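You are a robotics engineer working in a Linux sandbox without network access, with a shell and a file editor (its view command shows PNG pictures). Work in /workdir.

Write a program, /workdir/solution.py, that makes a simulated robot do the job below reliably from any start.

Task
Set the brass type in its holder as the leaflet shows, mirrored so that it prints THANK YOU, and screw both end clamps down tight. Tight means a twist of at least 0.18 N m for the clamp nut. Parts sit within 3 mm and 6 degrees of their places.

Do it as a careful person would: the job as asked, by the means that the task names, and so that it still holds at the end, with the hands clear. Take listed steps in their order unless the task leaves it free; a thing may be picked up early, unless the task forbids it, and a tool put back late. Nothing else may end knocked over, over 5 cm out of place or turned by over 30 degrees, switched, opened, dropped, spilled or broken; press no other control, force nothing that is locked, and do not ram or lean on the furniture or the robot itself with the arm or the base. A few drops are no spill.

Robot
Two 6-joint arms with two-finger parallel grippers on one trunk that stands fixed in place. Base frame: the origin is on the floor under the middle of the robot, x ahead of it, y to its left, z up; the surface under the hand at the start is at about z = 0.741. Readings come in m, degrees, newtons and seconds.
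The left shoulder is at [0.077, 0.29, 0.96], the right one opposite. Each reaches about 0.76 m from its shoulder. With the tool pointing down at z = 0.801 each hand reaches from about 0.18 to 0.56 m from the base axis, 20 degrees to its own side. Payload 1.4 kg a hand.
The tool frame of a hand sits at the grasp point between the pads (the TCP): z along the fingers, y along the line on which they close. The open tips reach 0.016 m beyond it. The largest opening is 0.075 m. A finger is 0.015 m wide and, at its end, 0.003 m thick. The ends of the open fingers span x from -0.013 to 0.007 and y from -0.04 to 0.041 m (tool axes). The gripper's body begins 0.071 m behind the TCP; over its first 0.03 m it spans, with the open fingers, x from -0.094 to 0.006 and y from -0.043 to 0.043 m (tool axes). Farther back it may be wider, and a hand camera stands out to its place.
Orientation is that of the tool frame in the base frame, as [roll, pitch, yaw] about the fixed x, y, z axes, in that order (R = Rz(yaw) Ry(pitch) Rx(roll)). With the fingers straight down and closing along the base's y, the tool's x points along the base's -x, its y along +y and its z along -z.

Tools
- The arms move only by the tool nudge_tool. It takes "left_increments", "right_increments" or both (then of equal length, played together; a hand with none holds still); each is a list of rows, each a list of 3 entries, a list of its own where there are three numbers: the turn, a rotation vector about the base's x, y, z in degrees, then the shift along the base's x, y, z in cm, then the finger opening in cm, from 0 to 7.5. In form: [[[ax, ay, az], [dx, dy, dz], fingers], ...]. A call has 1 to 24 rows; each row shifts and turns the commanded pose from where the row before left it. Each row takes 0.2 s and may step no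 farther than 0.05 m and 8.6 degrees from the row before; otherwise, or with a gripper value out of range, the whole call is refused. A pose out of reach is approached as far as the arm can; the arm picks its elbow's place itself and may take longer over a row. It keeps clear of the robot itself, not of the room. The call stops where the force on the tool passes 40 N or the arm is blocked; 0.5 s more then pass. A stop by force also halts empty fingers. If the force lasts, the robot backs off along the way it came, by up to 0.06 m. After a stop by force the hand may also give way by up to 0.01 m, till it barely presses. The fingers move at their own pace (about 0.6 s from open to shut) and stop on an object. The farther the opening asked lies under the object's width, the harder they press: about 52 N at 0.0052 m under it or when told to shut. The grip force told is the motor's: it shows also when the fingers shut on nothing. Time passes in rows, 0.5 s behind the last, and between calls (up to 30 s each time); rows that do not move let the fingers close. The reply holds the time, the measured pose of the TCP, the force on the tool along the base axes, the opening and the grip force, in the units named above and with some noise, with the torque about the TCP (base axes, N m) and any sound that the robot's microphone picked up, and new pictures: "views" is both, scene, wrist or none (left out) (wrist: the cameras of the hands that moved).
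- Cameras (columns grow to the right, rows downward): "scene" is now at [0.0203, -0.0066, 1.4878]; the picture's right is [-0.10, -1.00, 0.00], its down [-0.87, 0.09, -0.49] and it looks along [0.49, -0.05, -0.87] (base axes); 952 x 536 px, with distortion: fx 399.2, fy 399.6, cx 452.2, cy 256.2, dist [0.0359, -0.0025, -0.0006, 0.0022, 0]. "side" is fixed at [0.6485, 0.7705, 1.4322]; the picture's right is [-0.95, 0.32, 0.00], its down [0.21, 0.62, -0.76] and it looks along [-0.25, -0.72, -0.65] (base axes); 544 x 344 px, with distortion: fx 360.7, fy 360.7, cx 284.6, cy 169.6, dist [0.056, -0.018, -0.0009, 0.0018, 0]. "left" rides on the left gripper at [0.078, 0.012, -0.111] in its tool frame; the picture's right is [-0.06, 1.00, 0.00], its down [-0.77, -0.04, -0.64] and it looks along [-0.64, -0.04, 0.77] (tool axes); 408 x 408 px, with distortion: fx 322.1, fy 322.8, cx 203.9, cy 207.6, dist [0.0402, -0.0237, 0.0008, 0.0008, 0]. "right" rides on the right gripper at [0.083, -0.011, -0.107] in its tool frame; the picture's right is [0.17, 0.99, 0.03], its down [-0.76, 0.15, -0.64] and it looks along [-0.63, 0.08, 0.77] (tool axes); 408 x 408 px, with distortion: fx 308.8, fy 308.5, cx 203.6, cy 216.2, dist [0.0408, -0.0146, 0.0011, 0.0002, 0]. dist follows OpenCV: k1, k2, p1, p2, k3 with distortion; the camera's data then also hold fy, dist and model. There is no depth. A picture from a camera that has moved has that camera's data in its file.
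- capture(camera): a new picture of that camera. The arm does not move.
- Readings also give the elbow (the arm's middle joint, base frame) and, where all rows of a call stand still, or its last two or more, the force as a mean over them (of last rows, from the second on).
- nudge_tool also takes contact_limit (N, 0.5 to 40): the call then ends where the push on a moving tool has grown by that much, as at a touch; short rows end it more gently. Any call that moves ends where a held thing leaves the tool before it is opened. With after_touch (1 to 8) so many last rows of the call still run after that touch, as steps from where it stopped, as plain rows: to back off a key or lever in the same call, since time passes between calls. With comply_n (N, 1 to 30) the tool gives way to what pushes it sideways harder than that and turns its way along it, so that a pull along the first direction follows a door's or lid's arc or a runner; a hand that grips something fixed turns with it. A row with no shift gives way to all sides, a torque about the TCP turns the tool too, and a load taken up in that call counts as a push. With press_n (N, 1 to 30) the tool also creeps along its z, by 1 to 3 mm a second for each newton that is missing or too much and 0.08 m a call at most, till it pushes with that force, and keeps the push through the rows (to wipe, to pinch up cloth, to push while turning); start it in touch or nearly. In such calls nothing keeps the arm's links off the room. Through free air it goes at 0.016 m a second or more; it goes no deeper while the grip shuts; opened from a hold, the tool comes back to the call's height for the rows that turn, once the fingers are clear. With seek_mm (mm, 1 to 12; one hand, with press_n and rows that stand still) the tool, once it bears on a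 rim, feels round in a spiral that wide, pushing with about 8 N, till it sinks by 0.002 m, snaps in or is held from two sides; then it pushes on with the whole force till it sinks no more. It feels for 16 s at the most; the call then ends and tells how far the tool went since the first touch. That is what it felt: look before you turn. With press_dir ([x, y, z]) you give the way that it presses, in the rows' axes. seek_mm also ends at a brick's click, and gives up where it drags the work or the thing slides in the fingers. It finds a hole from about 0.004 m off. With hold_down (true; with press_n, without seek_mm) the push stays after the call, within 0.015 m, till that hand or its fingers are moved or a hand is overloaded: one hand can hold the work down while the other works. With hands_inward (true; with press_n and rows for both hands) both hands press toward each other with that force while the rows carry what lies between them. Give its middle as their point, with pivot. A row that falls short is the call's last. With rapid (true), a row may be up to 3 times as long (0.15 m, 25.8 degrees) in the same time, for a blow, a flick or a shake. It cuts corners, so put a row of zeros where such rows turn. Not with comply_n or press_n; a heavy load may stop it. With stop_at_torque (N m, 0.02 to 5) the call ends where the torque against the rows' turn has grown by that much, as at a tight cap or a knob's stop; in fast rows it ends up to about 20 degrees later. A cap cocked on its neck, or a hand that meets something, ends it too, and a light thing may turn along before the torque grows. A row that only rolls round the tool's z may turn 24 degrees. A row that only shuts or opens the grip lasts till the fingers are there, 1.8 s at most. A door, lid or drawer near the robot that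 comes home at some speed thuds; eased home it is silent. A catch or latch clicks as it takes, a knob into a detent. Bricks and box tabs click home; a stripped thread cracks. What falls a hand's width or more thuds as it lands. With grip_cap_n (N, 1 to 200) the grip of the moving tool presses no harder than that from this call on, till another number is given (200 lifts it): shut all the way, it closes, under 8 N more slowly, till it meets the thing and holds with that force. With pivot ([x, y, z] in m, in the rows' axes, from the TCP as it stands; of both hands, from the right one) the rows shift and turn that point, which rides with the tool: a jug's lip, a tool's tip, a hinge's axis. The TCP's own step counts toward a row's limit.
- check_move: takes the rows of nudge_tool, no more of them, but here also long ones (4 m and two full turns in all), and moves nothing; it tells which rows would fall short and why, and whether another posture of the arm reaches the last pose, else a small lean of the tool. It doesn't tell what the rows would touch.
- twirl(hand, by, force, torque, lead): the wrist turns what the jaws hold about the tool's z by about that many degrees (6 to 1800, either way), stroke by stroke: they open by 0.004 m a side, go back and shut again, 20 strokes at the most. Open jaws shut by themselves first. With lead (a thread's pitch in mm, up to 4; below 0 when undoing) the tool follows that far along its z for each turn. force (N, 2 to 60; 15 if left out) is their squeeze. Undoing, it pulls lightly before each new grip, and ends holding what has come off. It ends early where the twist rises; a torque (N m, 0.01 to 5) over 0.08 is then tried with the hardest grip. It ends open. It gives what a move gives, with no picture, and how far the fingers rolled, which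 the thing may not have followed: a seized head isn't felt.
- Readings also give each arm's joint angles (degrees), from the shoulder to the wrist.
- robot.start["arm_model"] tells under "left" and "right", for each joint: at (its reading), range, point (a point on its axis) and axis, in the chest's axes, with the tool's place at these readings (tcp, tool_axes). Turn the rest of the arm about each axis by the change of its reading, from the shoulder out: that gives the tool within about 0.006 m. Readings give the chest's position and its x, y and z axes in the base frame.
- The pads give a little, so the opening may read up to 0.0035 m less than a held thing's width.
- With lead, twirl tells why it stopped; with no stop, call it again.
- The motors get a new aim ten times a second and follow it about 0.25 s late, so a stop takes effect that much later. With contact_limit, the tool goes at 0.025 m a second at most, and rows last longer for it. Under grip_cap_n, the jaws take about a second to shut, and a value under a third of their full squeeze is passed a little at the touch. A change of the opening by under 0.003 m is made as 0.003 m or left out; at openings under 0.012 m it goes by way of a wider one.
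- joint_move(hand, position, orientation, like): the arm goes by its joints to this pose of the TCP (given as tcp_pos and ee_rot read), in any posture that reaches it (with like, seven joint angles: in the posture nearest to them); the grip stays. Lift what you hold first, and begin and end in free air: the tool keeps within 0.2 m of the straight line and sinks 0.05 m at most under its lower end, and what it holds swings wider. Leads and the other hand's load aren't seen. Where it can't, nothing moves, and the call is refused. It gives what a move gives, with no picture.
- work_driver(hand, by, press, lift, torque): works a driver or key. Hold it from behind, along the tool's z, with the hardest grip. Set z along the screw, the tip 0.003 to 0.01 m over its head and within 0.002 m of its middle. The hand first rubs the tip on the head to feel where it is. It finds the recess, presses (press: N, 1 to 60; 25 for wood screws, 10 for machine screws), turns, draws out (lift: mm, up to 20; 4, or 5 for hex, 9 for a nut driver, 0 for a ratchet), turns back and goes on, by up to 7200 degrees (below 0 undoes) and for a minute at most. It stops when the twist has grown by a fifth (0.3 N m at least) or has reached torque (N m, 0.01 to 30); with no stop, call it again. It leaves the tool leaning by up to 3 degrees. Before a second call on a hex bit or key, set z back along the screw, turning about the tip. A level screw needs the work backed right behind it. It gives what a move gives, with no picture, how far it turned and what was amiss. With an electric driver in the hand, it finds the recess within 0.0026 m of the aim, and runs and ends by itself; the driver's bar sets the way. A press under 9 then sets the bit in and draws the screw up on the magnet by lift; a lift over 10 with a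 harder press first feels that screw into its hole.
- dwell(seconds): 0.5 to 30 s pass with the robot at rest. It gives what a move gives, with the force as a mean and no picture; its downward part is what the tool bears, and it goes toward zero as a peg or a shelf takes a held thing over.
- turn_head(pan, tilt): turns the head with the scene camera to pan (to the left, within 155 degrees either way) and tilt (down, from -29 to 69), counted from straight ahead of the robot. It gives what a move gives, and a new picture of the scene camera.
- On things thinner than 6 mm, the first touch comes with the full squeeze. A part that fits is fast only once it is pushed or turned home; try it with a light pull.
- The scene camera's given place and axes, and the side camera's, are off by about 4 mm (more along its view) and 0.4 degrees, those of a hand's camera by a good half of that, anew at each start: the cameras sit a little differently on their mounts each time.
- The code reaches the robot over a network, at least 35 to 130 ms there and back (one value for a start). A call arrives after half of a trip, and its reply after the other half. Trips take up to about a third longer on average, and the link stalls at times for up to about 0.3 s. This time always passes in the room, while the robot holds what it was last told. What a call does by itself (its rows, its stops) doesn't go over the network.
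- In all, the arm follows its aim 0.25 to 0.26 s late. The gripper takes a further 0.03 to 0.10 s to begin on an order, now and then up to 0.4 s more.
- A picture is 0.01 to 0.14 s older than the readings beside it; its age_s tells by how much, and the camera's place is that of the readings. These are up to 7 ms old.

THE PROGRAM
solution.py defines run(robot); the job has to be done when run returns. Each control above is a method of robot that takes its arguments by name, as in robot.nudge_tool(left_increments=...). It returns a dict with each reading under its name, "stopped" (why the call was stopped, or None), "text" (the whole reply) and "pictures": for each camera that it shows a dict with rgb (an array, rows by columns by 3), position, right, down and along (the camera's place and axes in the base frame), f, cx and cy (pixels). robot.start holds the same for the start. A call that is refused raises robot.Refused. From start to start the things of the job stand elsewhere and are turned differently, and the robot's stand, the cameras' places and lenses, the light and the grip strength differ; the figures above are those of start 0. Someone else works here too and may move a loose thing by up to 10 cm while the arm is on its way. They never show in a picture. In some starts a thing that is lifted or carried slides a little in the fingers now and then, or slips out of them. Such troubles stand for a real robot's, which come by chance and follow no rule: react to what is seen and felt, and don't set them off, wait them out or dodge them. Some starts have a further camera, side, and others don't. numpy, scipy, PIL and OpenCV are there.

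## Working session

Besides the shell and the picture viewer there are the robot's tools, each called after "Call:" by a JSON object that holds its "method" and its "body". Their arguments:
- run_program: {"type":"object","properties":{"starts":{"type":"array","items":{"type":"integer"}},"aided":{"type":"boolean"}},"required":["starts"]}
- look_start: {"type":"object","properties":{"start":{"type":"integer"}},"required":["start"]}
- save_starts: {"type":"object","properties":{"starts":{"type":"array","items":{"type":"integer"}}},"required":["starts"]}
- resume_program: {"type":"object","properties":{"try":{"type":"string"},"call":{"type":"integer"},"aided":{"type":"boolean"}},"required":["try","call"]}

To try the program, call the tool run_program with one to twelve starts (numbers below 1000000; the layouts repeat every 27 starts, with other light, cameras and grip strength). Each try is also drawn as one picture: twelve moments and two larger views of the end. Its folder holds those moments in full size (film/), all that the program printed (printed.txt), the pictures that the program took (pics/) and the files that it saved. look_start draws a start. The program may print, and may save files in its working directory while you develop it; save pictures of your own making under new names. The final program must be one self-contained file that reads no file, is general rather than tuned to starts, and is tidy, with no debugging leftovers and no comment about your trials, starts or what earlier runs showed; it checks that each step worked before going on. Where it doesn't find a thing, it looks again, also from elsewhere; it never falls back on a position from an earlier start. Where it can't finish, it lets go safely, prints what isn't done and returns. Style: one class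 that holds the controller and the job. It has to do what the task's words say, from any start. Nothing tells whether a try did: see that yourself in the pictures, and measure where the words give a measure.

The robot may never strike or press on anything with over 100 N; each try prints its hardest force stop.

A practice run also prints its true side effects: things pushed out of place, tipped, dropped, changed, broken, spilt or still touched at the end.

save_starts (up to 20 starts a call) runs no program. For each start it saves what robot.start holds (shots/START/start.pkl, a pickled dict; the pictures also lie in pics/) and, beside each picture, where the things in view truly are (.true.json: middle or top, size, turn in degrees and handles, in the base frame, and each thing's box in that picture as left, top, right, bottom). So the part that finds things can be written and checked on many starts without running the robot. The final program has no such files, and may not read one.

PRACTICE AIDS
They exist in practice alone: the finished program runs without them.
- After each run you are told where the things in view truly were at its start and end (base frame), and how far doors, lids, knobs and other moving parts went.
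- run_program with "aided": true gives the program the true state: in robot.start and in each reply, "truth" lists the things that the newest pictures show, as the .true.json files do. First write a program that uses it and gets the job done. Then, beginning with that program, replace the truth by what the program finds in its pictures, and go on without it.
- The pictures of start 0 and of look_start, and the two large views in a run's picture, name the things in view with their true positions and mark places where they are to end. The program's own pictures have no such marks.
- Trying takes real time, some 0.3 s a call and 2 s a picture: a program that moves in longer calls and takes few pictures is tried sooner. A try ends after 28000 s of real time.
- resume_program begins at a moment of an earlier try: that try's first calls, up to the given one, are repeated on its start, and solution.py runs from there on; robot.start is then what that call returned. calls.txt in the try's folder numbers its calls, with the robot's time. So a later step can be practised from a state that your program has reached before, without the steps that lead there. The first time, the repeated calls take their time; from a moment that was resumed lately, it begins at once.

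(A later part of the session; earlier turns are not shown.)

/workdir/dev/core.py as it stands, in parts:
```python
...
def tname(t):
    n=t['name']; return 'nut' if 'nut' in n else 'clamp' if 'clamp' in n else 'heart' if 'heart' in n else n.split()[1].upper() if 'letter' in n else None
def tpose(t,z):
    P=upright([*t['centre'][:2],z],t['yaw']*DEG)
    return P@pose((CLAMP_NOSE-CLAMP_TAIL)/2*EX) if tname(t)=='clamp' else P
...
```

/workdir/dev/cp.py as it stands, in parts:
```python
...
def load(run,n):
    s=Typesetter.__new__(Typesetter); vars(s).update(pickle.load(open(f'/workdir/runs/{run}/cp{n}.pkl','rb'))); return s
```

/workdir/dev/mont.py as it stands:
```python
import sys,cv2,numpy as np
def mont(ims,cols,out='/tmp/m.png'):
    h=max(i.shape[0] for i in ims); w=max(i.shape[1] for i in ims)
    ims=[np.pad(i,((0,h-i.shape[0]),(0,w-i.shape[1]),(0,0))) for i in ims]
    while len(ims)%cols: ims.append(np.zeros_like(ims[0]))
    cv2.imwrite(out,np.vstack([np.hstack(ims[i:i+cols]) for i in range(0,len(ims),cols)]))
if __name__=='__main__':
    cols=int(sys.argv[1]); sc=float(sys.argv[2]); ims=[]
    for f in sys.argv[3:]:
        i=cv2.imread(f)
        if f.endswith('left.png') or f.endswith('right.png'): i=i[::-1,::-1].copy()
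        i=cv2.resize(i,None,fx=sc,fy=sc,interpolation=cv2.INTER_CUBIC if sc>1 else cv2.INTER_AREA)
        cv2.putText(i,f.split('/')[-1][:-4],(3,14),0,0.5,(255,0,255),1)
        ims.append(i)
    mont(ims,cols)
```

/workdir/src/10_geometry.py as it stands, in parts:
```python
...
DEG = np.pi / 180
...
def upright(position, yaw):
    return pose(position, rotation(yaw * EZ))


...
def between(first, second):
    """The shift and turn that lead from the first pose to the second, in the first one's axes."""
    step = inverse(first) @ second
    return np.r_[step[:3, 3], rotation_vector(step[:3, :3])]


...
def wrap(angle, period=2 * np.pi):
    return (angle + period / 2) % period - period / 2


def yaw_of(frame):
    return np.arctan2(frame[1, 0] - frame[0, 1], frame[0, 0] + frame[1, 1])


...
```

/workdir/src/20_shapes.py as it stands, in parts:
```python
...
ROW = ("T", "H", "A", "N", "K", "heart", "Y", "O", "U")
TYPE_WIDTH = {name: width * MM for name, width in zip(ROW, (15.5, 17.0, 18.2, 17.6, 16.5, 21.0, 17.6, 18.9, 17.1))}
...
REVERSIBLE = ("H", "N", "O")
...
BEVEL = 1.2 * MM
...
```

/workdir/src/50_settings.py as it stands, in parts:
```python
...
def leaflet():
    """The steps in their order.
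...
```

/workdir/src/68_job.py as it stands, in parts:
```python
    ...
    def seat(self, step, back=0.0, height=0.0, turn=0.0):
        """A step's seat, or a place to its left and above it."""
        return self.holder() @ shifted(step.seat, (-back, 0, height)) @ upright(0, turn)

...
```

```bash
cd /workdir; cat dev/build.py dev/logger.py dev/core.py dev/notes.py dev/cp.py dev/t_plan.py; ls runs | tail -20; ls runs/032_start28 | head -40
```

```text
import glob,sys,re
s=''.join(open(f).read() for f in sorted(glob.glob('/workdir/src/*.py')))
res=[a[7:] for a in sys.argv if a.startswith('resume=')]; sys.argv=[a for a in sys.argv if not a.startswith('resume=')]
if res:
    import base64
    run,n=res[0].split(':'); s+='\nRESUME=%r\n'%base64.b64encode(open(f'/workdir/runs/{run}/cp{n}.pkl','rb').read())
if len(sys.argv)>1:
    s=s.replace('share=float(np.average(found, weights=edges[:, 7])))','share=float(np.average(found, weights=edges[:, 7])), debug=(edges, pixels, normals, offsets, weights))')
    s+='\n\n'+open('/workdir/dev/logger.py').read()+''.join('\n'+open(f).read() for f in sys.argv[1:] if f!='-')
else:
    s=''.join(l for l in s.splitlines(True) if not re.match(r'\s*self\.(note\w*|say|checkpoint)\(',l))
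compile(s,'solution.py','exec')
open('/workdir/solution.py','w').write(s)
import pickle,traceback,copy,time
np.set_printoptions(precision=1,suppress=True,linewidth=220)
U6=np.array([1e3]*3+[1/DEG]*3)
def tname(t):
    n=t['name']; return 'nut' if 'nut' in n else 'clamp' if 'clamp' in n else 'heart' if 'heart' in n else n.split()[1].upper() if 'letter' in n else None
class Logged(Typesetter):
    def __init__(s,robot):
        s.log=[]; s.n=0; s.notes=open('notes.txt','w'); s.t=0; s.truth=[]; s.t0=time.time(); s.npic=0
        s.rec('start',{},robot.start); s.robot=robot
        if 'RESUME' not in globals(): super().__init__(robot)
        g=globals(); fs,fh=fit_shape,fit_holder; names={id(v):k for k,v in SHAPES.items()}
        def fs2(view,outline,guess,spread,blockers=()):
            if id(outline) in names: s.log[-1].setdefault('args',[]).append((names[id(outline)],guess,spread,[*view.blockers,*blockers]))
            return fs(view,outline,guess,spread,blockers)
        def fh2(view,guess,spread,blockers):
            s.log[-1].setdefault('args',[]).append(('holder',guess,spread,[*view.blockers,*blockers])); return fh(view,guess,spread,blockers)
        g['fit_shape'],g['fit_holder']=fs2,fh2
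    def say(s,*a): print(f'[{s.n}]',*(round(float(x),2) if isinstance(x,(float,np.floating)) else x for x in a),file=s.notes,flush=True)
    def rec(s,name,kw,r):
        d={k:v for k,v in r.items() if k!='pictures'}
        d['pictures']={c:{k:v for k,v in p.items() if k!='rgb'} for c,p in r['pictures'].items()}
        s.npic+=len(d['pictures'])
        if r.get('truth') and d['pictures']: s.truth=r['truth']
        s.log.append(dict(n=s.n,name=name,kw=kw,r=d,fits=[])); s.t=r.get('t',s.t)
        for l in r.get('text','').splitlines():
            if any(w in l.lower() for w in ('sound','heard','short','thud','crack','click')): s.say('TEXT',l[:200])
    def call(s,control,**kw):
        s.n+=1; r=super().call(control,**kw); s.rec(control,kw,r)
        s.log[-1]['q']={a.hand:a.joints.copy() for a in s.arms}; s.log[-1]['tool']={a.hand:s.tool(a) for a in s.arms}
        return r
    def drive(s,arm,commands,*a,**k):
        try: return super().drive(arm,commands,*a,**k)
        finally: s.log[-1]['cmd']={a.hand:a.command.copy() for a in s.arms}; s.log[-1]['hand']=arm.hand
    def note(s,tag,fit,guess,view):
        s.say('    fit',tag,f'{fit.share:.2f}',fit.count,between(guess,fit.pose)*U6)
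        if fit.count: s.log[-1]['fits'].append(dict(tag=tag,pose=fit.pose,px=project(view,apply(fit.pose,fit.debug[0][:,:3])).astype(np.float32),w=fit.debug[4].astype(np.float32),share=fit.share,guess=guess))
        s.log[-1]['camera']=view.camera(s.belief.mean); s.log[-1]['mount']={a.hand:a.mount for a in s.arms}; s.log[-1]['holder']=s.holder(); s.log[-1]['width']={a.hand:a.width for a in s.arms}
    def note_chart(s,b,covered,big,tall):
        im=b.image[:,:,::-1].clip(0,255).astype(np.uint8).copy(); im[big>0,0]=255; im[tall>0,2]=255; im[tall>0,1]//=2; im[covered>0,2]=200
        for p in loose_things(b,covered,big): r,c=map_cells(p); cv2.circle(im,(int(c),int(r)),10,(255,0,255),1)
        cv2.imwrite(f'chart{s.n}.png',im.transpose(1,0,2)[::-1,::-1])
    def checkpoint(s,tag):
        keep={k:v for k,v in vars(s).items() if k not in ('robot','log','notes','t0','npic')}
        pickle.dump(keep,open(f'cp{s.n}.pkl','wb')); s.say('CHECKPOINT',tag)
    def prepare(s):
        if 'RESUME' not in globals(): super().prepare()
    def restore(s):
        import base64
        vars(s).update(pickle.loads(base64.b64decode(RESUME))); s.log[0]['n']=s.n
    def save(s):
        pickle.dump(s.log,open('log.pkl','wb')); print(f'calls {s.n} pics {s.npic} t {s.t:.0f} real {time.time()-s.t0:.0f} cpu {time.process_time():.0f}')
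JOB=Logged
def run(robot):
    j=JOB(robot)
    if 'RESUME' in globals(): j.restore()
    try: j.work()
    except Exception: print(traceback.format_exc()[-700:])
    finally: j.save()
import glob as _g
for _f in sorted(_g.glob('/workdir/src/[1-5]*.py')): exec(compile(open(_f).read().replace('share=float(np.average(found, weights=edges[:, 7])))','share=float(np.average(found, weights=edges[:, 7])), debug=(edges, pixels, normals, offsets, weights))'),_f,'exec'))
import pickle,json,glob,time,sys
from mont import mont
np.set_printoptions(precision=4,suppress=True,linewidth=170)
def loadrun(run):
    L=pickle.load(open(f'/workdir/runs/{run}/log.pkl','rb'))
    F={c:sorted(glob.glob(f'/workdir/runs/{run}/pics/*_{c}.png'),key=lambda f:int(f.split('/')[-1].split('_')[0])) for c in ('left','right','scene','side')}
    k={c:0 for c in F}
    for e in L:
        for c,p in e['r']['pictures'].items():
            p['file']=F[c][k[c]]; k[c]+=1
    return L
def pic(p): return dict(p,rgb=cv2.imread(p['file'])[:,:,::-1].copy())
def read_pose(r,h): return pose(r[h+'_tcp_pos'],Rotation.from_euler('xyz',r[h+'_ee_rot'],degrees=True).as_matrix())
def tname(t):
    n=t['name']; return 'nut' if 'nut' in n else 'clamp' if 'clamp' in n else 'heart' if 'heart' in n else n.split()[1].upper() if 'letter' in n else None
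def tpose(t,z):
    P=upright([*t['centre'][:2],z],t['yaw']*DEG)
    return P@pose((CLAMP_NOSE-CLAMP_TAIL)/2*EX) if tname(t)=='clamp' else P
def draw(view,fits,sc=2,crop=None,size=None):
    i=cv2.resize(view.image[:,:,::-1].clip(0,255).astype(np.uint8),None,fx=sc,fy=sc,interpolation=cv2.INTER_CUBIC)
    for f in fits:
        if not f.count: continue
        e=f.debug[0]; px=project(view,apply(f.pose,e[:,:3])); w=f.debug[4]
        for u,k in zip(px,w): cv2.circle(i,tuple(np.round(((u+.5)*sc-.5)*16).astype(int)),14,(255,0,255) if k>.2 else (255,255,0),-1,cv2.LINE_AA,4)
    if crop is not None:
        u=((crop[:2]+.5)*sc).astype(int); r=int(crop[2]*sc); i=np.pad(i,((400,400),(400,400),(0,0)))[u[1]+400-r:u[1]+400+r,u[0]+400-r:u[0]+400+r]
    if size: i=cv2.resize(i,(size,size),interpolation=cv2.INTER_AREA)
    return i[::-1,::-1].copy()
def jac(ch,q):
    T=forward(ch,q); return np.transpose([mismatch(T,forward(ch,q+1e-6*u))/1e-6 for u in np.eye(6)])
def chains(L): return {h:make_chain(L[0]['r']['arm_model'][h],pose(L[0]['r']['chest position'])) for h in ('left','right')}
# notes.py run [a [b]] [full] : compact view of notes
import sys,re,glob
run=glob.glob('/workdir/runs/'+sys.argv[1]+'*')[0] if '_' not in sys.argv[1] else '/workdir/runs/'+sys.argv[1]
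nums=[int(a) for a in sys.argv[2:] if a.isdigit()]; a=nums[0] if nums else 0; b=nums[1] if len(nums)>1 else 1e9
buf=[]
def flush():
    if buf: print('     lower',' | '.join(buf if 'low' in sys.argv else buf[:1]+[f'..{len(buf)}..']+buf[-1:])); buf.clear()
for l in open(run+'/notes.txt'):
    m=re.match(r'\[(\d+)\]',l)
    if m and not a<=int(m[1])<=b: continue
    m=re.match(r'\[\d+\]\s+lower \[(.*?)\]',l)
    if m and 'full' not in sys.argv: buf.append(' '.join(m[1].split())); continue
    if ' fit ' in l and 'fit' not in sys.argv: continue
    flush(); print(re.sub(r'(?<=\S) +',' ',l),end='')
flush()
import glob,re,sys,time,pickle
src=''.join(open(f).read() for f in sorted(glob.glob('/workdir/src/*.py')))
exec(''.join(l for l in src.splitlines(True) if not re.match(r'\s*self\.(note\w*|say|checkpoint)\(',l)))
np.set_printoptions(precision=3,suppress=True,linewidth=200)
def load(run,n):
    s=Typesetter.__new__(Typesetter); vars(s).update(pickle.load(open(f'/workdir/runs/{run}/cp{n}.pkl','rb'))); return s
import glob,re,sys,time,pickle
src=''.join(open(f).read() for f in sorted(glob.glob('/workdir/src/*.py')))
exec(''.join(l for l in src.splitlines(True) if not re.match(r'\s*self\.(note\w*|say)\(',l)))
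from lib import truth
from core import tname,tpose
def setup(st):
    S=pickle.load(open(f'/workdir/shots/{st}/start.pkl','rb')); s=Typesetter(Record(start=S)); T=[t for t in truth(st) if tname(t)]
    z=T[0]['foot_top_z'][0]; s.belief.mean[s.bench_slot]=z
    for a in s.arms: a.mount=inverse(make_view(S['pictures'][a.hand]).pose)@a.reading
    s.room=np.ones((661,361))
    for t in T: P=tpose(t,z); s.parts.append(Record(name=tname(t),level=0.,slots=add_unknowns(s.belief,[*P[:2,3],yaw_of(P)],[1,1,1])))
    v=make_view(S['pictures']['scene']); H=guess_holder(bench_map(v,v.pose,z+.011))
    if H is None: return None
    s.belief.mean[s.holder_slots]=[*H[:2,3],yaw_of(H)]; return s
if __name__=='__main__':
  for st in map(int,sys.argv[1:]):
    s=setup(st); t0=time.time(); out=[]
    if s is None: print(st,'no holder'); continue
    for step in leaflet():
        c=[p for p in s.parts if p.name==step.name and p.level==0]
        if not c: out.append(step.name+'?'); continue
        p=c[0]; txt=step.name[:2]
        for k in range(3):
            m=s.plan(p,s.holder()@step.seat)
            if m is None: txt+=':FAIL'; break
            txt+=f":{m.arm.hand[0]}{m.lean/DEG:.0f}{m.offset*1e3:+.0f}"+('s' if abs(m.heading-squared(p.name,m.heading))>.01 else ''); s.belief.mean[p.slots]=[*m.place[:2,3],yaw_of(m.place)]
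            if m.final: p.level=m.place[2,3]-s.bench(); txt+=f'({m.effort:.0f})'; break
        out.append(txt)
    print(st,f'{time.time()-t0:.0f}s',' '.join(out))
019_start2
020_start2
021_start2
022_start2
023_start2
024_start2
025_start2
026_start2
027_start2
028_start2
029_start2
030_start2
031_start0
031_start2
032_start28
032_start30
032_start31
032_start32
032_start33
032_start38
calls.txt
chart22.png
chart3.png
chart61.png
chart761.png
chart776.png
cp1014.pkl
cp145.pkl
cp278.pkl
cp309.pkl
cp359.pkl
cp413.pkl
cp466.pkl
cp557.pkl
cp61.pkl
cp611.pkl
cp640.pkl
cp695.pkl
cp754.pkl
cp757.pkl
cp801.pkl
cp859.pkl
cp90.pkl
cp910.pkl
cp938.pkl
cp986.pkl
film
film.png
log.pkl
notes.txt
pics
printed.txt
solution.py
```

```bash
cd /workdir; cat runs/032_start28/printed.txt | head -50; for s in 28 30 31 32 33 38; do echo "== $s"; grep -E "TIGHT|STROKES|SETBACK|pulled|SLID|STOPPED" runs/032_start$s/notes.txt | cut -c1-200; done
```

```text
O: the O is not where it was
calls 1140 pics 169 t 1704 real 1618 cpu 45
== 28
[178]   pulled [-0.5 -0.6  1.6 -0.1  0.1 -0.2] [ 0.1 -0.4 -4.5]
[180] STROKES right 210.0 15.0 195.0
[210] STOPPED stopped in row 3 (right hand): the torque grew by the amount asked; the commanded pose is now the measured one
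[213] STOPPED stopped in row 4 (right hand): the torque grew by the amount asked; the commanded pose is now the measured one
[216] STOPPED stopped in row 6 (right hand): the torque grew by the amount asked; the commanded pose is now the measured one
[263] STOPPED stopped in row 4 (right hand): the torque grew by the amount asked; the commanded pose is now the measured one
[266] STOPPED stopped in row 5 (right hand): the torque grew by the amount asked; the commanded pose is now the measured one
[276] TIGHT 1991.97 [10. 21. 26. 31. 23. 13. 31. 31. 38. 44.]
[299]    SLID [-0.2  0.1 -1.   0.   0.1 -0.1]
[757] SETBACK the O is not where it was
[982]    SLID [-0.1 -0.   0.4  0.1  2.  -0.3]
[1051]   pulled [-0.7  0.2  1.5  0.   0.1 -0.1] [-0.8  0.6 -6.6]
[1053] STROKES left 0.0 15.0 195.0
[1127] STOPPED stopped in row 8 (left hand): the torque grew by the amount asked; the commanded pose is now the measured one
[1134] TIGHT 1992.38 [23. 18. 13. 23. 33. 35. 40.]
== 30
[68] STOPPED stopped in row 6 (right hand): the held thing left the tool; the commanded pose is now the measured one
[68] SETBACK stopped in row 6 (right hand): the held thing left the tool; the commanded pose is now the measured one
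[83] SETBACK the clamp is not where it was
[213] STOPPED stopped in row 7 (right hand): the torque grew by the amount asked; the commanded pose is now the measured one
[218]   pulled [-0.8 -0.3  1.2 -0.   0.2 -0.3] [-0.8 -1.7 -6.3]
[220] STROKES left 135.0 15.0 195.0
[231] STOPPED stopped in row 3 (left hand): the torque grew by the amount asked; the commanded pose is now the measured one
[271] STOPPED stopped in row 3 (left hand): the torque grew by the amount asked; the commanded pose is now the measured one
[288] STOPPED stopped in row 5 (left hand): the torque grew by the amount asked; the commanded pose is now the measured one
[291] STOPPED stopped in row 4 (left hand): the torque grew by the amount asked; the commanded pose is now the measured one
[302] STOPPED stopped in row 4 (left hand): the torque grew by the amount asked; the commanded pose is now the measured one
[305] STOPPED stopped in row 5 (left hand): the torque grew by the amount asked; the commanded pose is now the measured one
[315] STOPPED stopped in row 5 (left hand): the torque grew by the amount asked; the commanded pose is now the measured one
[324] TIGHT 1983.91 [15. 30. 25. 30. 28. 22. 25. 37. 41.]
[672] STOPPED stopped in row 6 (left hand): the held thing left the tool; the commanded pose is now the measured one
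[672] SETBACK stopped in row 6 (left hand): the held thing left the tool; the commanded pose is now the measured one
[1054]   pulled [ 0.4  0.2  1.9  0.3 -0.4 -0.8] [-2.2 -1.1 -6.6]
[1056] STROKES left 0.0 15.0 195.0
[1064] STOPPED stopped in row 4 (left hand): the torque grew by the amount asked; the commanded pose is now the measured one
[1067] STOPPED stopped in row 4 (left hand): the torque grew by the amount asked; the commanded pose is now the measured one
[1070] STOPPED stopped in row 4 (left hand): the torque grew by the amount asked; the commanded pose is now the measured one
[1124] STOPPED stopped in row 4 (left hand): the torque grew by the amount asked; the commanded pose is now the measured one
[1127] STOPPED stopped in row 3 (left hand): the torque grew by the amount asked; the commanded pose is now the measured one
[1130] STOPPED stopped in row 3 (left hand): the torque grew by the amount asked; the commanded pose is now the measured one
[1148] STOPPED stopped in row 5 (left hand): the torque grew by the amount asked; the commanded pose is now the measured one
[1151] STOPPED stopped in row 4 (left hand): the torque grew by the amount asked; the commanded pose is now the measured one
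[1158] TIGHT 1984.56 [ 8. 18. 22. 29. 32. 41. 41.]
== 31
[172]   pulled [-0.6 -0.5  1.2 -0.   0.2 -0.2] [-6.8 -3.3 -6.9]
[174] STROKES right 210.0 15.0 195.0
[197] STOPPED stopped in row 5 (right hand): the torque grew by the amount asked; the commanded pose is now the measured one
[214] STOPPED stopped in row 8 (right hand): the torque grew by the amount asked; the commanded pose is now the measured one
[225] STOPPED stopped in row 5 (right hand): the torque grew by the amount asked; the commanded pose is now the measured one
[235] STOPPED stopped in row 6 (right hand): the torque grew by the amount asked; the commanded pose is now the measured one
[238] STOPPED stopped in row 7 (right hand): the torque grew by the amount asked; the commanded pose is now the measured one
[256] STOPPED stopped in row 13 (right hand): the torque grew by the amount asked; the commanded pose is now the measured one
[266] STOPPED stopped in row 11 (right hand): the torque grew by the amount asked; the commanded pose is now the measured one
[270] TIGHT 1984.35 [27. 29. 40. 50.]
[628]    SLID [-0.  -0.8  0.5 -3.4 -0.  -0.1]
[892] SETBACK the clamp is not where it was
[1026]   pulled [-0.7  0.3  0.9  0.2  0.1 -0.2] [-3.7  1.5 -7.9]
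[1028] STROKES left 0.0 15.0 195.0
[1058] STOPPED stopped in row 6 (left hand): the torque grew by the amount asked; the commanded pose is now the measured one
[1068] STOPPED stopped in row 4 (left hand): the torque grew by the amount asked; the commanded pose is now the measured one
[1071] STOPPED stopped in row 8 (left hand): the torque grew by the amount asked; the commanded pose is now the measured one
[1074] STOPPED stopped in row 4 (left hand): the torque grew by the amount asked; the commanded pose is now the measured one
[1092] STOPPED stopped in row 3 (left hand): the torque grew by the amount asked; the commanded pose is now the measured one
[1095] STOPPED stopped in row 4 (left hand): the torque grew by the amount asked; the commanded pose is now the measured one
[1098] STOPPED stopped in row 4 (left hand): the torque grew by the amount asked; the commanded pose is now the measured one
[1101] STOPPED stopped in row 5 (left hand): the torque grew by the amount asked; the commanded pose is now the measured one
[1126] STOPPED stopped in row 3 (left hand): the torque grew by the amount asked; the commanded pose is now the measured one
[1129] STOPPED stopped in row 8 (left hand): the torque grew by the amount asked; the commanded pose is now the measured one
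[1132] TIGHT 1994.39 [24. 37. 42.]
== 32
[62] SETBACK the clamp is not where it was
[166] STOPPED stopped in row 7 (right hand): the torque grew by the amount asked; the commanded pose is now the measured one
[169] STOPPED stopped in row 6 (right hand): the torque grew by the amount asked; the commanded pose is now the measured one
[174]   pulled [ 0.1  0.3  1.7 -0.3  0.5 -0.3] [ 7.7  6.4 -4.4]
[176] STROKES right 225.0 15.0 195.0
[185] STOPPED stopped in row 4 (right hand): the torque grew by the amount asked; the commanded pose is now the measured one
[195] STOPPED stopped in row 5 (right hand): the torque grew by the amount asked; the commanded pose is now the measured one
[198] STOPPED stopped in row 4 (right hand): the torque grew by the amount asked; the commanded pose is now the measured one
[201] STOPPED stopped in row 5 (right hand): the torque grew by the amount asked; the commanded pose is now the measured one
[219] STOPPED stopped in row 3 (right hand): the torque grew by the amount asked; the commanded pose is now the measured one
[222] STOPPED stopped in row 4 (right hand): the torque grew by the amount asked; the commanded pose is now the measured one
[269] STOPPED stopped in row 3 (right hand): the torque grew by the amount asked; the commanded pose is now the measured one
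[272] STOPPED stopped in row 5 (right hand): the torque grew by the amount asked; the commanded pose is now the measured one
[281] TIGHT 1988.8 [16. 24. 26. 31. 28. 22. 28. 34. 40.]
[490]    SLID [ 0.2  0.1 -0.5 -0.2 -3.8  0. ]
[848]    SLID [-0.6 -0.   0.1 -0.   2.2  0.4]
[880]    SLID [ 0.6 -0.   0.9  0.1  1.1 -0.4]
[949]   pulled [-0.9  0.4  1.4  0.1  0.2 -0.2] [ 0.3 -1.  -5.2]
[951] STROKES left 0.0 15.0 195.0
[1025] STOPPED stopped in row 8 (left hand): the torque grew by the amount asked; the commanded pose is now the measured one
[1034] TIGHT 1997.11 [19. 22. 28. 32. 24. 24. 28. 35. 43.]
== 33
[145]   pulled [ 0.2  0.1  1.3  0.1 -0.1 -0.6] [-6.5 -7.1 -5.9]
[147] STROKES left 120.0 29.0 135.0
[238] STOPPED stopped in row 23 (left hand): the torque grew by the amount asked; the commanded pose is now the measured one
[251] STOPPED stopped in row 3 (left hand): the torque grew by the amount asked; the commanded pose is now the measured one
[255] STOPPED stopped in row 3 (left hand): the torque grew by the amount asked; the commanded pose is now the measured one
[257] TIGHT 1998.55 [35. 43.]
[892]   pulled [-0.7  1.8  1.5 -0.1  0.2 -0.4] [-1.8  0.4 -4.3]
[894] STROKES left 0.0 15.0 195.0
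[902] STOPPED stopped in row 3 (left hand): the torque grew by the amount asked; the commanded pose is now the measured one
[972] STOPPED stopped in row 6 (left hand): the torque grew by the amount asked; the commanded pose is now the measured one
[976] TIGHT 1974.98 [20. 31. 37. 41.]
== 38
[154]   pulled [-1.5 -0.2  2.1 -0.   0.2 -0.4] [-6.1 -2.7 -6. ]
[156] STROKES right 180.0 15.0 195.0
[193] STOPPED stopped in row 3 (right hand): the torque grew by the amount asked; the commanded pose is now the measured one
[211] STOPPED stopped in row 4 (right hand): the torque grew by the amount asked; the commanded pose is now the measured one
[214] STOPPED stopped in row 5 (right hand): the torque grew by the amount asked; the commanded pose is now the measured one
[217] STOPPED stopped in row 4 (right hand): the torque grew by the amount asked; the commanded pose is now the measured one
[220] STOPPED stopped in row 5 (right hand): the torque grew by the amount asked; the commanded pose is now the measured one
[238] STOPPED stopped in row 3 (right hand): the torque grew by the amount asked; the commanded pose is now the measured one
[248] STOPPED stopped in row 7 (right hand): the torque grew by the amount asked; the commanded pose is now the measured one
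[251] TIGHT 1976.91 [25. 35. 42.]
[1042]    SLID [-0.  -0.   0.1  0.   1.1 -0. ]
[1147]   pulled [ 0.4 -0.1  2.  -0.  -0.2 -0.1] [ 3.7 -2.2 -5.3]
[1149] STROKES left 315.0 15.0 150.0
[1245] STOPPED stopped in row 11 (left hand): the torque grew by the amount asked; the commanded pose is now the measured one
[1247] TIGHT 1978.35 [35. 45.]
```

```bash
cd /workdir/dev; python3 - <<'E'
from core import *
L=pickle.load(open('/workdir/runs/032_start28/log.pkl','rb'))
T=[e for e in L if e['r'].get('truth')]
print(len(T),T[-1]['n'],L[-1]['n'])
for t in L[-1]['r'].get('truth',[]): print(t)
print(L[-1]['r']['text'][:600])
E
```

```text
1141 1140 1140
{'name': 'letter t type', 'centre': [0.484, 0.01, 0.762], 'size': [0.016, 0.021, 0.023], 'yaw': -96.0, 'tilt': 0, 'foot_top_z': [0.751, 0.774]}
{'name': 'letter h type', 'centre': [0.486, 0.027, 0.762], 'size': [0.017, 0.021, 0.023], 'yaw': -96.0, 'tilt': 0, 'foot_top_z': [0.751, 0.774]}
{'name': 'letter a type', 'centre': [0.488, 0.045, 0.762], 'size': [0.018, 0.021, 0.023], 'yaw': -96.0, 'tilt': 0, 'foot_top_z': [0.751, 0.774]}
{'name': 'letter n type', 'centre': [0.49, 0.063, 0.762], 'size': [0.018, 0.021, 0.023], 'yaw': 84.0, 'tilt': 0, 'foot_top_z': [0.751, 0.774]}
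{'name': 'letter k type', 'centre': [0.492, 0.08, 0.762], 'size': [0.016, 0.021, 0.023], 'yaw': -96.0, 'tilt': 0, 'foot_top_z': [0.751, 0.774]}
{'name': 'heart type', 'centre': [0.494, 0.098, 0.762], 'size': [0.021, 0.021, 0.023], 'yaw': -96.0, 'tilt': 0, 'foot_top_z': [0.751, 0.774]}
{'name': 'letter y type', 'centre': [0.496, 0.119, 0.762], 'size': [0.018, 0.021, 0.023], 'yaw': -96.0, 'tilt': 0, 'foot_top_z': [0.751, 0.774]}
{'name': 'letter o type', 'centre': [0.499, 0.137, 0.762], 'size': [0.019, 0.021, 0.023], 'yaw': 84.0, 'tilt': 0, 'foot_top_z': [0.751, 0.774]}
{'name': 'letter u type', 'centre': [0.501, 0.156, 0.762], 'size': [0.017, 0.021, 0.023], 'yaw': -97.0, 'tilt': 0, 'foot_top_z': [0.751, 0.774]}
{'name': 'end clamp', 'centre': [0.505, 0.192, 0.756], 'size': [0.051, 0.021, 0.011], 'yaw': 84.0, 'tilt': 0, 'foot_top_z': [0.751, 0.762]}
{'name': 'end clamp', 'centre': [0.48, -0.023, 0.756], 'size': [0.051, 0.021, 0.011], 'yaw': -96.0, 'tilt': 0, 'foot_top_z': [0.751, 0.762]}
{'name': 'clamp nut', 'centre': [0.479, -0.034, 0.768], 'size': [0.026, 0.026, 0.012], 'yaw': 20.0, 'tilt': 0, 'foot_top_z': [0.762, 0.774]}
{'name': 'clamp nut', 'centre': [0.506, 0.203, 0.768], 'size': [0.026, 0.026, 0.012], 'yaw': 21.0, 'tilt': 0, 'foot_top_z': [0.762, 0.774]}
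{'name': 'glitter jar', 'centre': [0.656, -0.541, 0.767], 'size': [0.044, 0.042, 0.056], 'yaw': -121.0, 'tilt': 0, 'foot_top_z': [0.739, 0.795]}
t: 1704.5
left_tcp_pos: [0.3011, 0.4704, 1.0004]
left_ee_rot: [179.4, 0.5, -149.6]
left_force: [0.0, -1.1, -1.2]
left_wrist_torque: [0.06, -0.03, 0.07]
left_width: 0.0361
left_finger_force: 0.2
left_joint angles: [-34.4, 14.5, 0.0, 83.5, 81.5, 90.5, -3.9]
left_elbow: [0.1308, 0.3492, 1.2161]
right_tcp_pos: [0.2979, -0.4728, 1.0009]
right_ee_rot: [-179.3, 0.6, 150.2]
right_force: [-0.1, -0.2, -0.1]
right_wrist_torque: [0.0, 0.01, -0.01]
right_width: 0.0367
right_finger_force: 0.1
right_joint angles: [-34.8, 14.0, 0.0, 84.0, 81.3, 90.6, -5.0]
right_elbow: [0.129, -0.3479, 1.2159]
chest position:
```

```bash
cd /workdir/dev; cat > check.py <<'E'
from core import *
np.set_printoptions(precision=1,suppress=True,linewidth=200)
def report(T):
    nuts=[t for t in T if tname(t)=='nut']; d={tname(t):t for t in T}
    if len(nuts)<2 or 'T' not in d: return 'incomplete truth'
    a,b=(np.array(t['centre'][:2]) for t in nuts)
    if np.linalg.norm(a-d['T']['centre'][:2])>np.linalg.norm(b-d['T']['centre'][:2]): a,b=b,a; nuts=nuts[::-1]
    H=upright([*(a+b)/2,0],np.arctan2(*(a-b)[::-1])); out=[f'studs {np.linalg.norm(a-b)*1e3:.1f} nutyaw',*[round(wrap(t['yaw']*DEG-yaw_of(H))/DEG) for t in nuts]]
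    for s in leaflet():
        if s.name=='nut': continue
        e=min((between(H@s.seat,tpose(t,BEVEL)) for t in T if tname(t)==s.name),key=lambda e:abs(e[0]))
        out.append(f"{s.name[:2]}({e[0]*1e3:.1f},{e[1]*1e3:.1f},{wrap(e[5],np.pi if s.name in REVERSIBLE else 2*np.pi)/DEG:.0f})")
    return ' '.join(map(str,out))
if __name__=='__main__':
  for r in sorted(glob.glob('/workdir/runs/'+sys.argv[1]+'*')):
    L=pickle.load(open(r+'/log.pkl','rb'))
    print(r.split('/')[-1],report(L[-1]['r'].get('truth',[])))
E
python3 check.py 032; python3 check.py 031; python3 - <<'E'
from core import *
for s in leaflet(): print(s.name,round(s.seat[0,3]*1e3,1),end='; ')
print(sum(TYPE_WIDTH.values()))
L=pickle.load(open('/workdir/runs/032_start28/log.pkl','rb'))
for e in L[258:280]:
    n=[t for t in e['r']['truth'] if tname(t)=='nut']
    print(e['n'],e['name'],[(t['yaw'],t['foot_top_z'][0]) for t in n],e['r']['right_wrist_torque'],e['r']['right_ee_rot'],e['r']['right_width'])
E
```

```text
032_start28 studs 238.5 nutyaw 116 117 cl(1.4,-0.1,0) T(1.6,-0.0,0) H(1.1,0.1,0) A(0.9,0.0,0) N(1.1,-0.1,0) K(1.4,0.0,0) he(2.4,-0.0,0) Y(0.9,-0.4,0) O(1.3,0.5,0) U(0.6,0.4,-1) cl(1.4,-0.1,0)
032_start30 studs 239.5 nutyaw -10 122 cl(-0.1,0.6,1) T(0.1,0.2,1) H(0.6,0.0,1) A(0.4,0.1,-0) N(-0.4,0.2,-0) K(-0.1,0.2,-0) he(0.8,-0.8,1) Y(0.4,0.5,1) O(0.8,-0.5,-0) U(1.1,-0.4,-0) cl(-0.1,0.4,-0)
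032_start31 studs 239.3 nutyaw -126 178 cl(1.9,0.6,0) T(1.2,0.3,0) H(1.8,0.1,0) A(1.7,-0.0,-1) N(2.0,-0.1,-1) K(1.4,0.8,-1) he(1.4,-0.3,-1) Y(1.1,-0.3,-1) O(1.7,0.6,-1) U(2.0,-0.5,-1) cl(0.8,-0.4,0)
032_start32 studs 239.2 nutyaw 75 54 cl(0.8,-0.6,-1) T(1.2,0.3,-1) H(0.8,-0.3,-1) A(1.7,0.0,-1) N(2.0,-0.7,0) K(2.3,0.7,0) he(1.5,-0.0,0) Y(2.1,0.2,0) O(1.7,-0.5,0) U(0.0,-0.2,-1) cl(0.8,-0.4,0)
032_start33 studs 239.0 nutyaw -87 107 cl(0.7,-0.0,-0) T(0.1,0.2,-0) H(0.7,0.3,-0) A(0.7,0.3,-0) N(0.9,0.4,-0) K(1.3,-0.5,-0) he(1.5,0.6,-0) Y(2.1,0.6,-0) O(0.7,0.7,1) U(0.1,0.8,-1) cl(-0.3,-1.2,-1)
032_start38 studs 239.5 nutyaw -16 43 cl(0.9,-1.2,0) T(1.3,0.0,0) H(0.9,0.2,0) A(1.8,0.3,0) N(2.0,-0.5,0) K(2.3,-0.4,0) he(2.4,-0.1,0) Y(2.0,-0.8,0) O(1.6,-0.5,0) U(0.9,-0.2,0) cl(1.0,1.3,2)
031_start0 studs 239.0 nutyaw 104 158 cl(0.7,-0.2,-1) T(1.1,-0.4,-1) H(0.7,0.5,-1) A(0.7,0.3,-1) N(0.9,0.2,-1) K(1.3,0.0,-1) he(2.5,-0.1,-1) Y(2.1,-0.3,-1) O(1.7,-0.4,0) U(-0.9,0.4,-1) cl(0.7,-0.2,-1)
031_start2 studs 267.1 nutyaw -95 -51 cl(14.9,-0.3,152) T(101.7,-22.0,152) H(132.4,-29.5,-28) A(166.3,-37.9,152) N(200.0,-47.2,-28) K(232.9,-54.3,152) he(337.6,105.2,17) Y(391.7,-28.5,134) O(401.5,53.1,17) U(129.5,-121.2,-82) cl(-253.3,0.3,-28)
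clamp 119.2; nut 119.2; T 73.4; H 56.8; A 38.8; N 20.6; K 3.2; heart -16.0; Y -35.6; O -54.2; U -72.6; clamp -119.2; nut -119.2; 0.15940000000000001
258 nudge_tool [(56.0, 0.762), (118.0, 0.739)] [-0.06, 0.11, 0.04] [177.2, 15.9, 102.2] 0.0242
259 nudge_tool [(56.0, 0.762), (118.0, 0.739)] [-0.03, -0.04, 0.04] [177.2, 15.9, 102.2] 0.0361
260 nudge_tool [(56.0, 0.762), (118.0, 0.739)] [-0.01, 0.05, -0.07] [-175.7, 16.3, -103.2] 0.0361
261 nudge_tool [(56.0, 0.762), (118.0, 0.739)] [-0.01, -0.07, -0.04] [-175.4, 13.6, -62.5] 0.0361
262 nudge_tool [(56.0, 0.762), (118.0, 0.739)] [-0.05, -0.01, -0.02] [-175.5, 13.7, -62.3] 0.0246
263 nudge_tool [(47.0, 0.762), (118.0, 0.739)] [-0.03, 0.26, -0.04] [-175.1, 14.3, -70.7] 0.0246
264 nudge_tool [(45.0, 0.762), (118.0, 0.739)] [0.14, -0.12, 0.12] [-175.3, 14.3, -72.7] 0.0246
265 nudge_tool [(42.0, 0.762), (118.0, 0.739)] [0.12, -0.19, 0.08] [-175.5, 14.5, -75.9] 0.0246
266 nudge_tool [(33.0, 0.762), (118.0, 0.739)] [-0.02, 0.17, -0.11] [-175.4, 15.3, -85.2] 0.0246
267 nudge_tool [(32.0, 0.762), (118.0, 0.739)] [0.05, -0.1, 0.1] [-175.5, 15.2, -86.7] 0.0246
268 nudge_tool [(30.0, 0.762), (118.0, 0.739)] [0.01, -0.07, 0.21] [-175.6, 15.3, -89.1] 0.0246
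269 nudge_tool [(27.0, 0.762), (118.0, 0.739)] [0.0, -0.14, 0.26] [-175.7, 15.4, -92.0] 0.0246
270 nudge_tool [(26.0, 0.762), (118.0, 0.739)] [-0.06, 0.09, 0.31] [-175.5, 15.8, -94.9] 0.0246
271 nudge_tool [(26.0, 0.762), (118.0, 0.739)] [0.02, 0.11, 0.23] [-175.8, 16.0, -98.0] 0.0244
272 nudge_tool [(26.0, 0.762), (118.0, 0.739)] [0.04, -0.03, 0.13] [-175.8, 16.3, -101.7] 0.0242
273 nudge_tool [(26.0, 0.762), (118.0, 0.739)] [0.03, -0.02, 0.31] [-175.9, 16.4, -104.0] 0.0242
274 nudge_tool [(25.0, 0.762), (118.0, 0.739)] [-0.01, 0.02, 0.31] [-175.9, 16.6, -106.5] 0.024
275 nudge_tool [(22.0, 0.762), (118.0, 0.739)] [0.02, -0.04, 0.38] [-176.0, 16.6, -109.5] 0.024
276 nudge_tool [(20.0, 0.762), (118.0, 0.739)] [-0.04, 0.02, 0.44] [-176.1, 16.6, -112.1] 0.024
277 nudge_tool [(20.0, 0.762), (118.0, 0.739)] [0.08, -0.1, 0.13] [-176.0, 16.7, -111.9] 0.024
278 nudge_tool [(20.0, 0.762), (118.0, 0.739)] [0.05, 0.06, -0.01] [-176.0, 16.7, -111.8] 0.0361
279 nudge_tool [(20.0, 0.762), (118.0, 0.739)] [0.08, -0.02, 0.02] [-176.3, 16.3, -112.0] 0.0361
```

View /workdir/runs/032_start28/film.png

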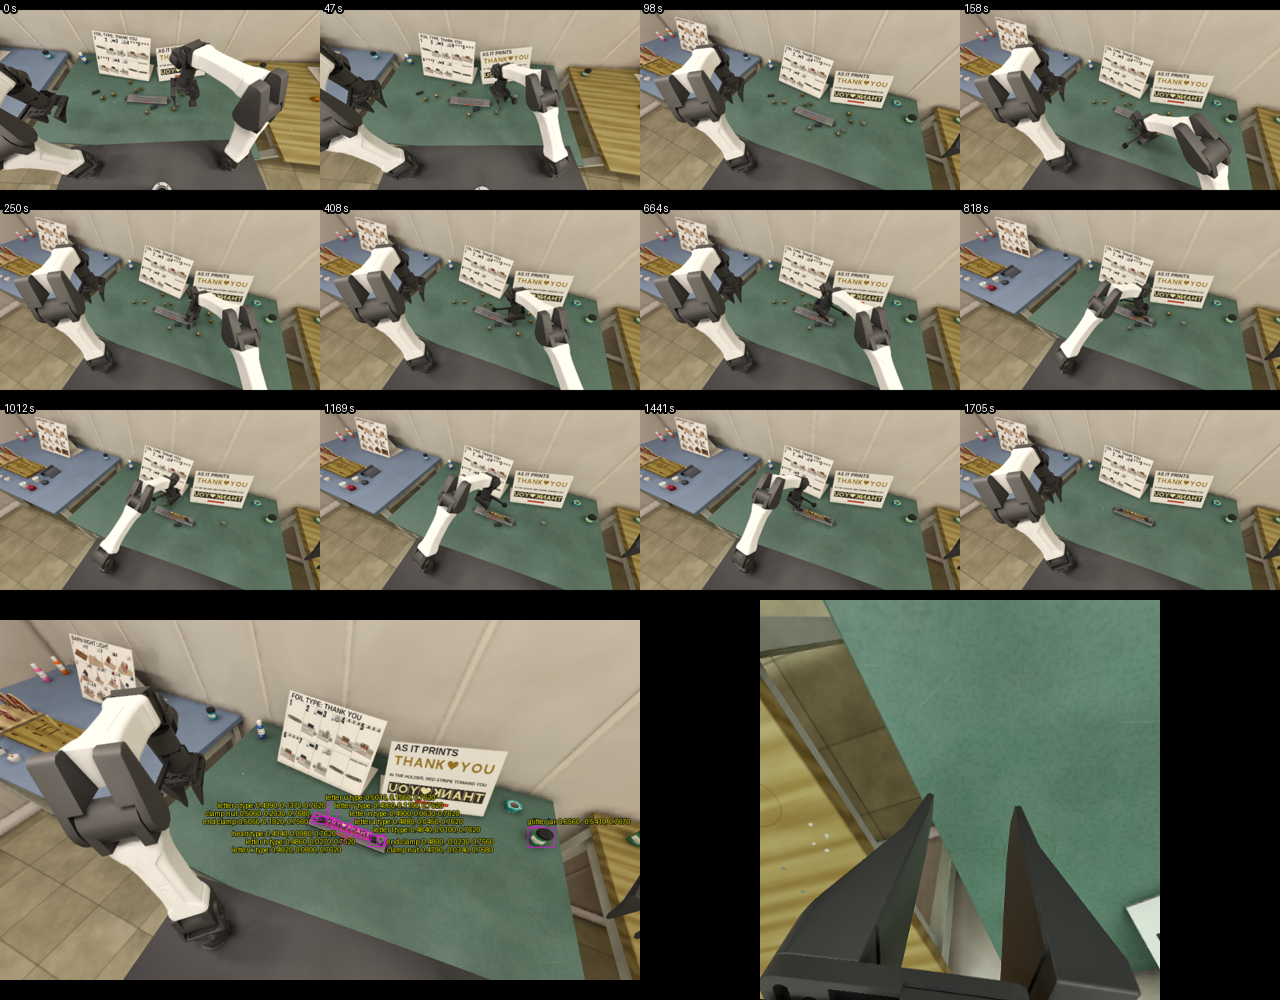

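```bash
cd /workdir; ls start0 start0/pics shots/0 shots/0/pics pics | head -60; python3 -c "
import json
for t in json.load(open('shots/0/pics/000_scene.true.json')) if 1 else []: print(t)" | cut -c1-330
```

```text
pics:

shots/0:
pics
start.pkl

shots/0/pics:
000_left.json
000_left.png
000_left.true.json
000_right.json
000_right.png
000_right.true.json
000_scene.json
000_scene.png
000_scene.true.json
000_side.json
000_side.png
000_side.true.json

start0:
pics

start0/pics:
000_left.json
000_left.png
000_right.json
000_right.png
000_scene.json
000_scene.png
000_side.json
000_side.png
time_s
things
```

View /workdir/start0/pics/000_scene.png

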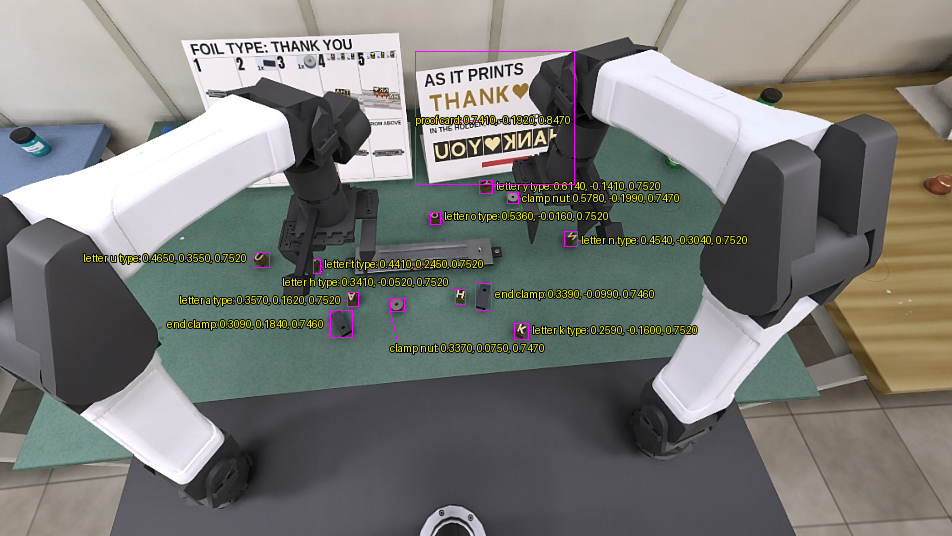

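```bash
cd /workdir/dev; cat > sits.py <<'E'
from core import *
import re
np.set_printoptions(precision=1,suppress=True,linewidth=200)
allb=[]
for r in sorted(glob.glob('/workdir/runs/'+sys.argv[1]+'*')):
    L=pickle.load(open(r+'/log.pkl','rb')); N={e['n']:e for e in L}; T=L[-1]['r']['truth']
    nuts=[t for t in T if tname(t)=='nut']; d={tname(t):t for t in T}
    a,b=(np.array(t['centre'][:2]) for t in nuts)
    if np.linalg.norm(a-d['T']['centre'][:2])>np.linalg.norm(b-d['T']['centre'][:2]): a,b=b,a
    H=upright([*(a+b)/2,0],np.arctan2(*(a-b)[::-1])); seats={s.name:s.seat for s in leaflet()}
    out=[]; g=None; k=0
    for l in open(r+'/notes.txt'):
        if 'touched down' in l: k+=1
        if 'MOVE' in l: k=0
        m=re.match(r'\[(\d+)\]\s+grounded \[(.*?)\]',l)
        if m: g=float(m[2].split()[0])
        m=re.match(r'\[(\d+)\] SITS (\w+) \[(.*?)\]',l)
        if m and m[2] in ROW:
            t=[t for t in N[int(m[1])]['r']['truth'] if tname(t)==m[2]]
            e=between(H@seats[m[2]],tpose(t[0],BEVEL))[0]*1e3 if t else np.nan
            f=between(H@seats[m[2]],tpose(d[m[2]],BEVEL))[0]*1e3
            s=float(m[3].split()[0]); out.append(f'{m[2][:2]}:{k}x g{g:.1f} s{s:.1f} t{e:.1f} f{f:.1f}'); allb.append((g,s,e,f))
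    print(r.split('_')[-1],' | '.join(out))
allb=np.array(allb); print(np.nanmean(allb,0),np.nanstd(allb,0),np.nanstd(allb[:,1]-allb[:,2]),np.nanstd(allb[:,0]-allb[:,2]))
E
python3 sits.py 032
```

```text
start28 T:1x g1.0 s0.7 t0.6 f1.6 | H:1x g-0.4 s0.3 t1.1 f1.1 | A:1x g0.7 s1.2 t0.9 f0.9 | N:3x g1.2 s1.6 t1.1 f1.1 | K:1x g0.9 s1.5 t1.4 f1.4 | he:1x g1.1 s1.9 t1.4 f2.4 | Y:2x g1.0 s1.3 t0.9 f0.9 | O:1x g1.2 s1.6 t1.3 f1.3 | U:1x g-0.2 s0.8 t0.6 f0.6
start30 T:1x g-0.0 s0.4 t0.1 f0.1 | H:2x g-0.5 s0.0 t0.6 f0.6 | A:1x g-0.1 s0.3 t0.4 f0.4 | N:1x g0.2 s0.7 t-0.4 f-0.4 | K:1x g0.7 s1.5 t-0.1 f-0.1 | he:1x g0.5 s1.2 t-0.2 f0.8 | Y:1x g0.9 s1.5 t0.3 f0.4 | O:1x g1.7 s2.1 t0.8 f0.8 | U:1x g0.7 s1.1 t0.1 f1.1
start31 T:1x g0.7 s0.8 t1.2 f1.2 | H:1x g-0.1 s0.5 t1.8 f1.8 | A:3x g0.4 s0.2 t-0.3 f1.7 | N:1x g0.5 s0.7 t2.0 f2.0 | K:1x g1.3 s2.2 t1.4 f1.4 | he:1x g1.1 s1.3 t0.4 f1.4 | Y:1x g1.0 s1.4 t0.1 f1.1 | O:1x g0.8 s0.9 t-0.3 f1.7 | U:1x g1.2 s2.2 t2.0 f2.0
start32 T:1x g0.2 s1.1 t1.2 f1.2 | H:1x g0.3 s0.1 t-0.2 f0.8 | A:1x g1.1 s1.7 t0.7 f1.7 | N:1x g-0.6 s0.5 t-0.1 f2.0 | K:1x g0.4 s0.5 t1.3 f2.3 | he:1x g1.2 s2.0 t1.5 f1.5 | Y:1x g1.1 s1.4 t1.1 f2.1 | O:1x g0.8 s1.8 t1.7 f1.7 | U:1x g0.3 s0.8 t0.0 f0.0
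start33 T:1x g0.6 s0.7 t0.1 f0.1 | H:1x g0.0 s-0.1 t0.7 f0.7 | A:1x g-0.3 s-0.2 t0.7 f0.7 | N:1x g0.1 s0.2 t0.9 f0.9 | K:1x g0.8 s0.6 t1.3 f1.3 | he:1x g1.0 s1.2 t1.5 f1.5 | Y:1x g0.9 s1.2 t2.1 f2.1 | O:1x g0.1 s0.2 t0.7 f0.7 | U:1x g0.0 s0.6 t0.1 f0.1
start38 T:1x g0.7 s1.4 t1.3 f1.3 | H:1x g0.0 s0.5 t0.9 f0.9 | A:2x g0.4 s0.7 t1.8 f1.8 | N:1x g1.3 s1.3 t2.0 f2.0 | K:2x g1.4 s1.4 t2.3 f2.3 | he:1x g1.5 s2.4 t2.4 f2.4 | he:3x g0.6 s0.8 t0.4 f2.4 | Y:1x g1.5 s2.2 t2.0 f2.0 | O:1x g-0.3 s0.7 t0.6 f1.6 | U:4x g1.7 s0.5 t-0.1 f0.9
[0.6 1.  0.9 1.2] [0.6 0.6 0.7 0.7] 0.7334770656419229 0.7581863768924412
```

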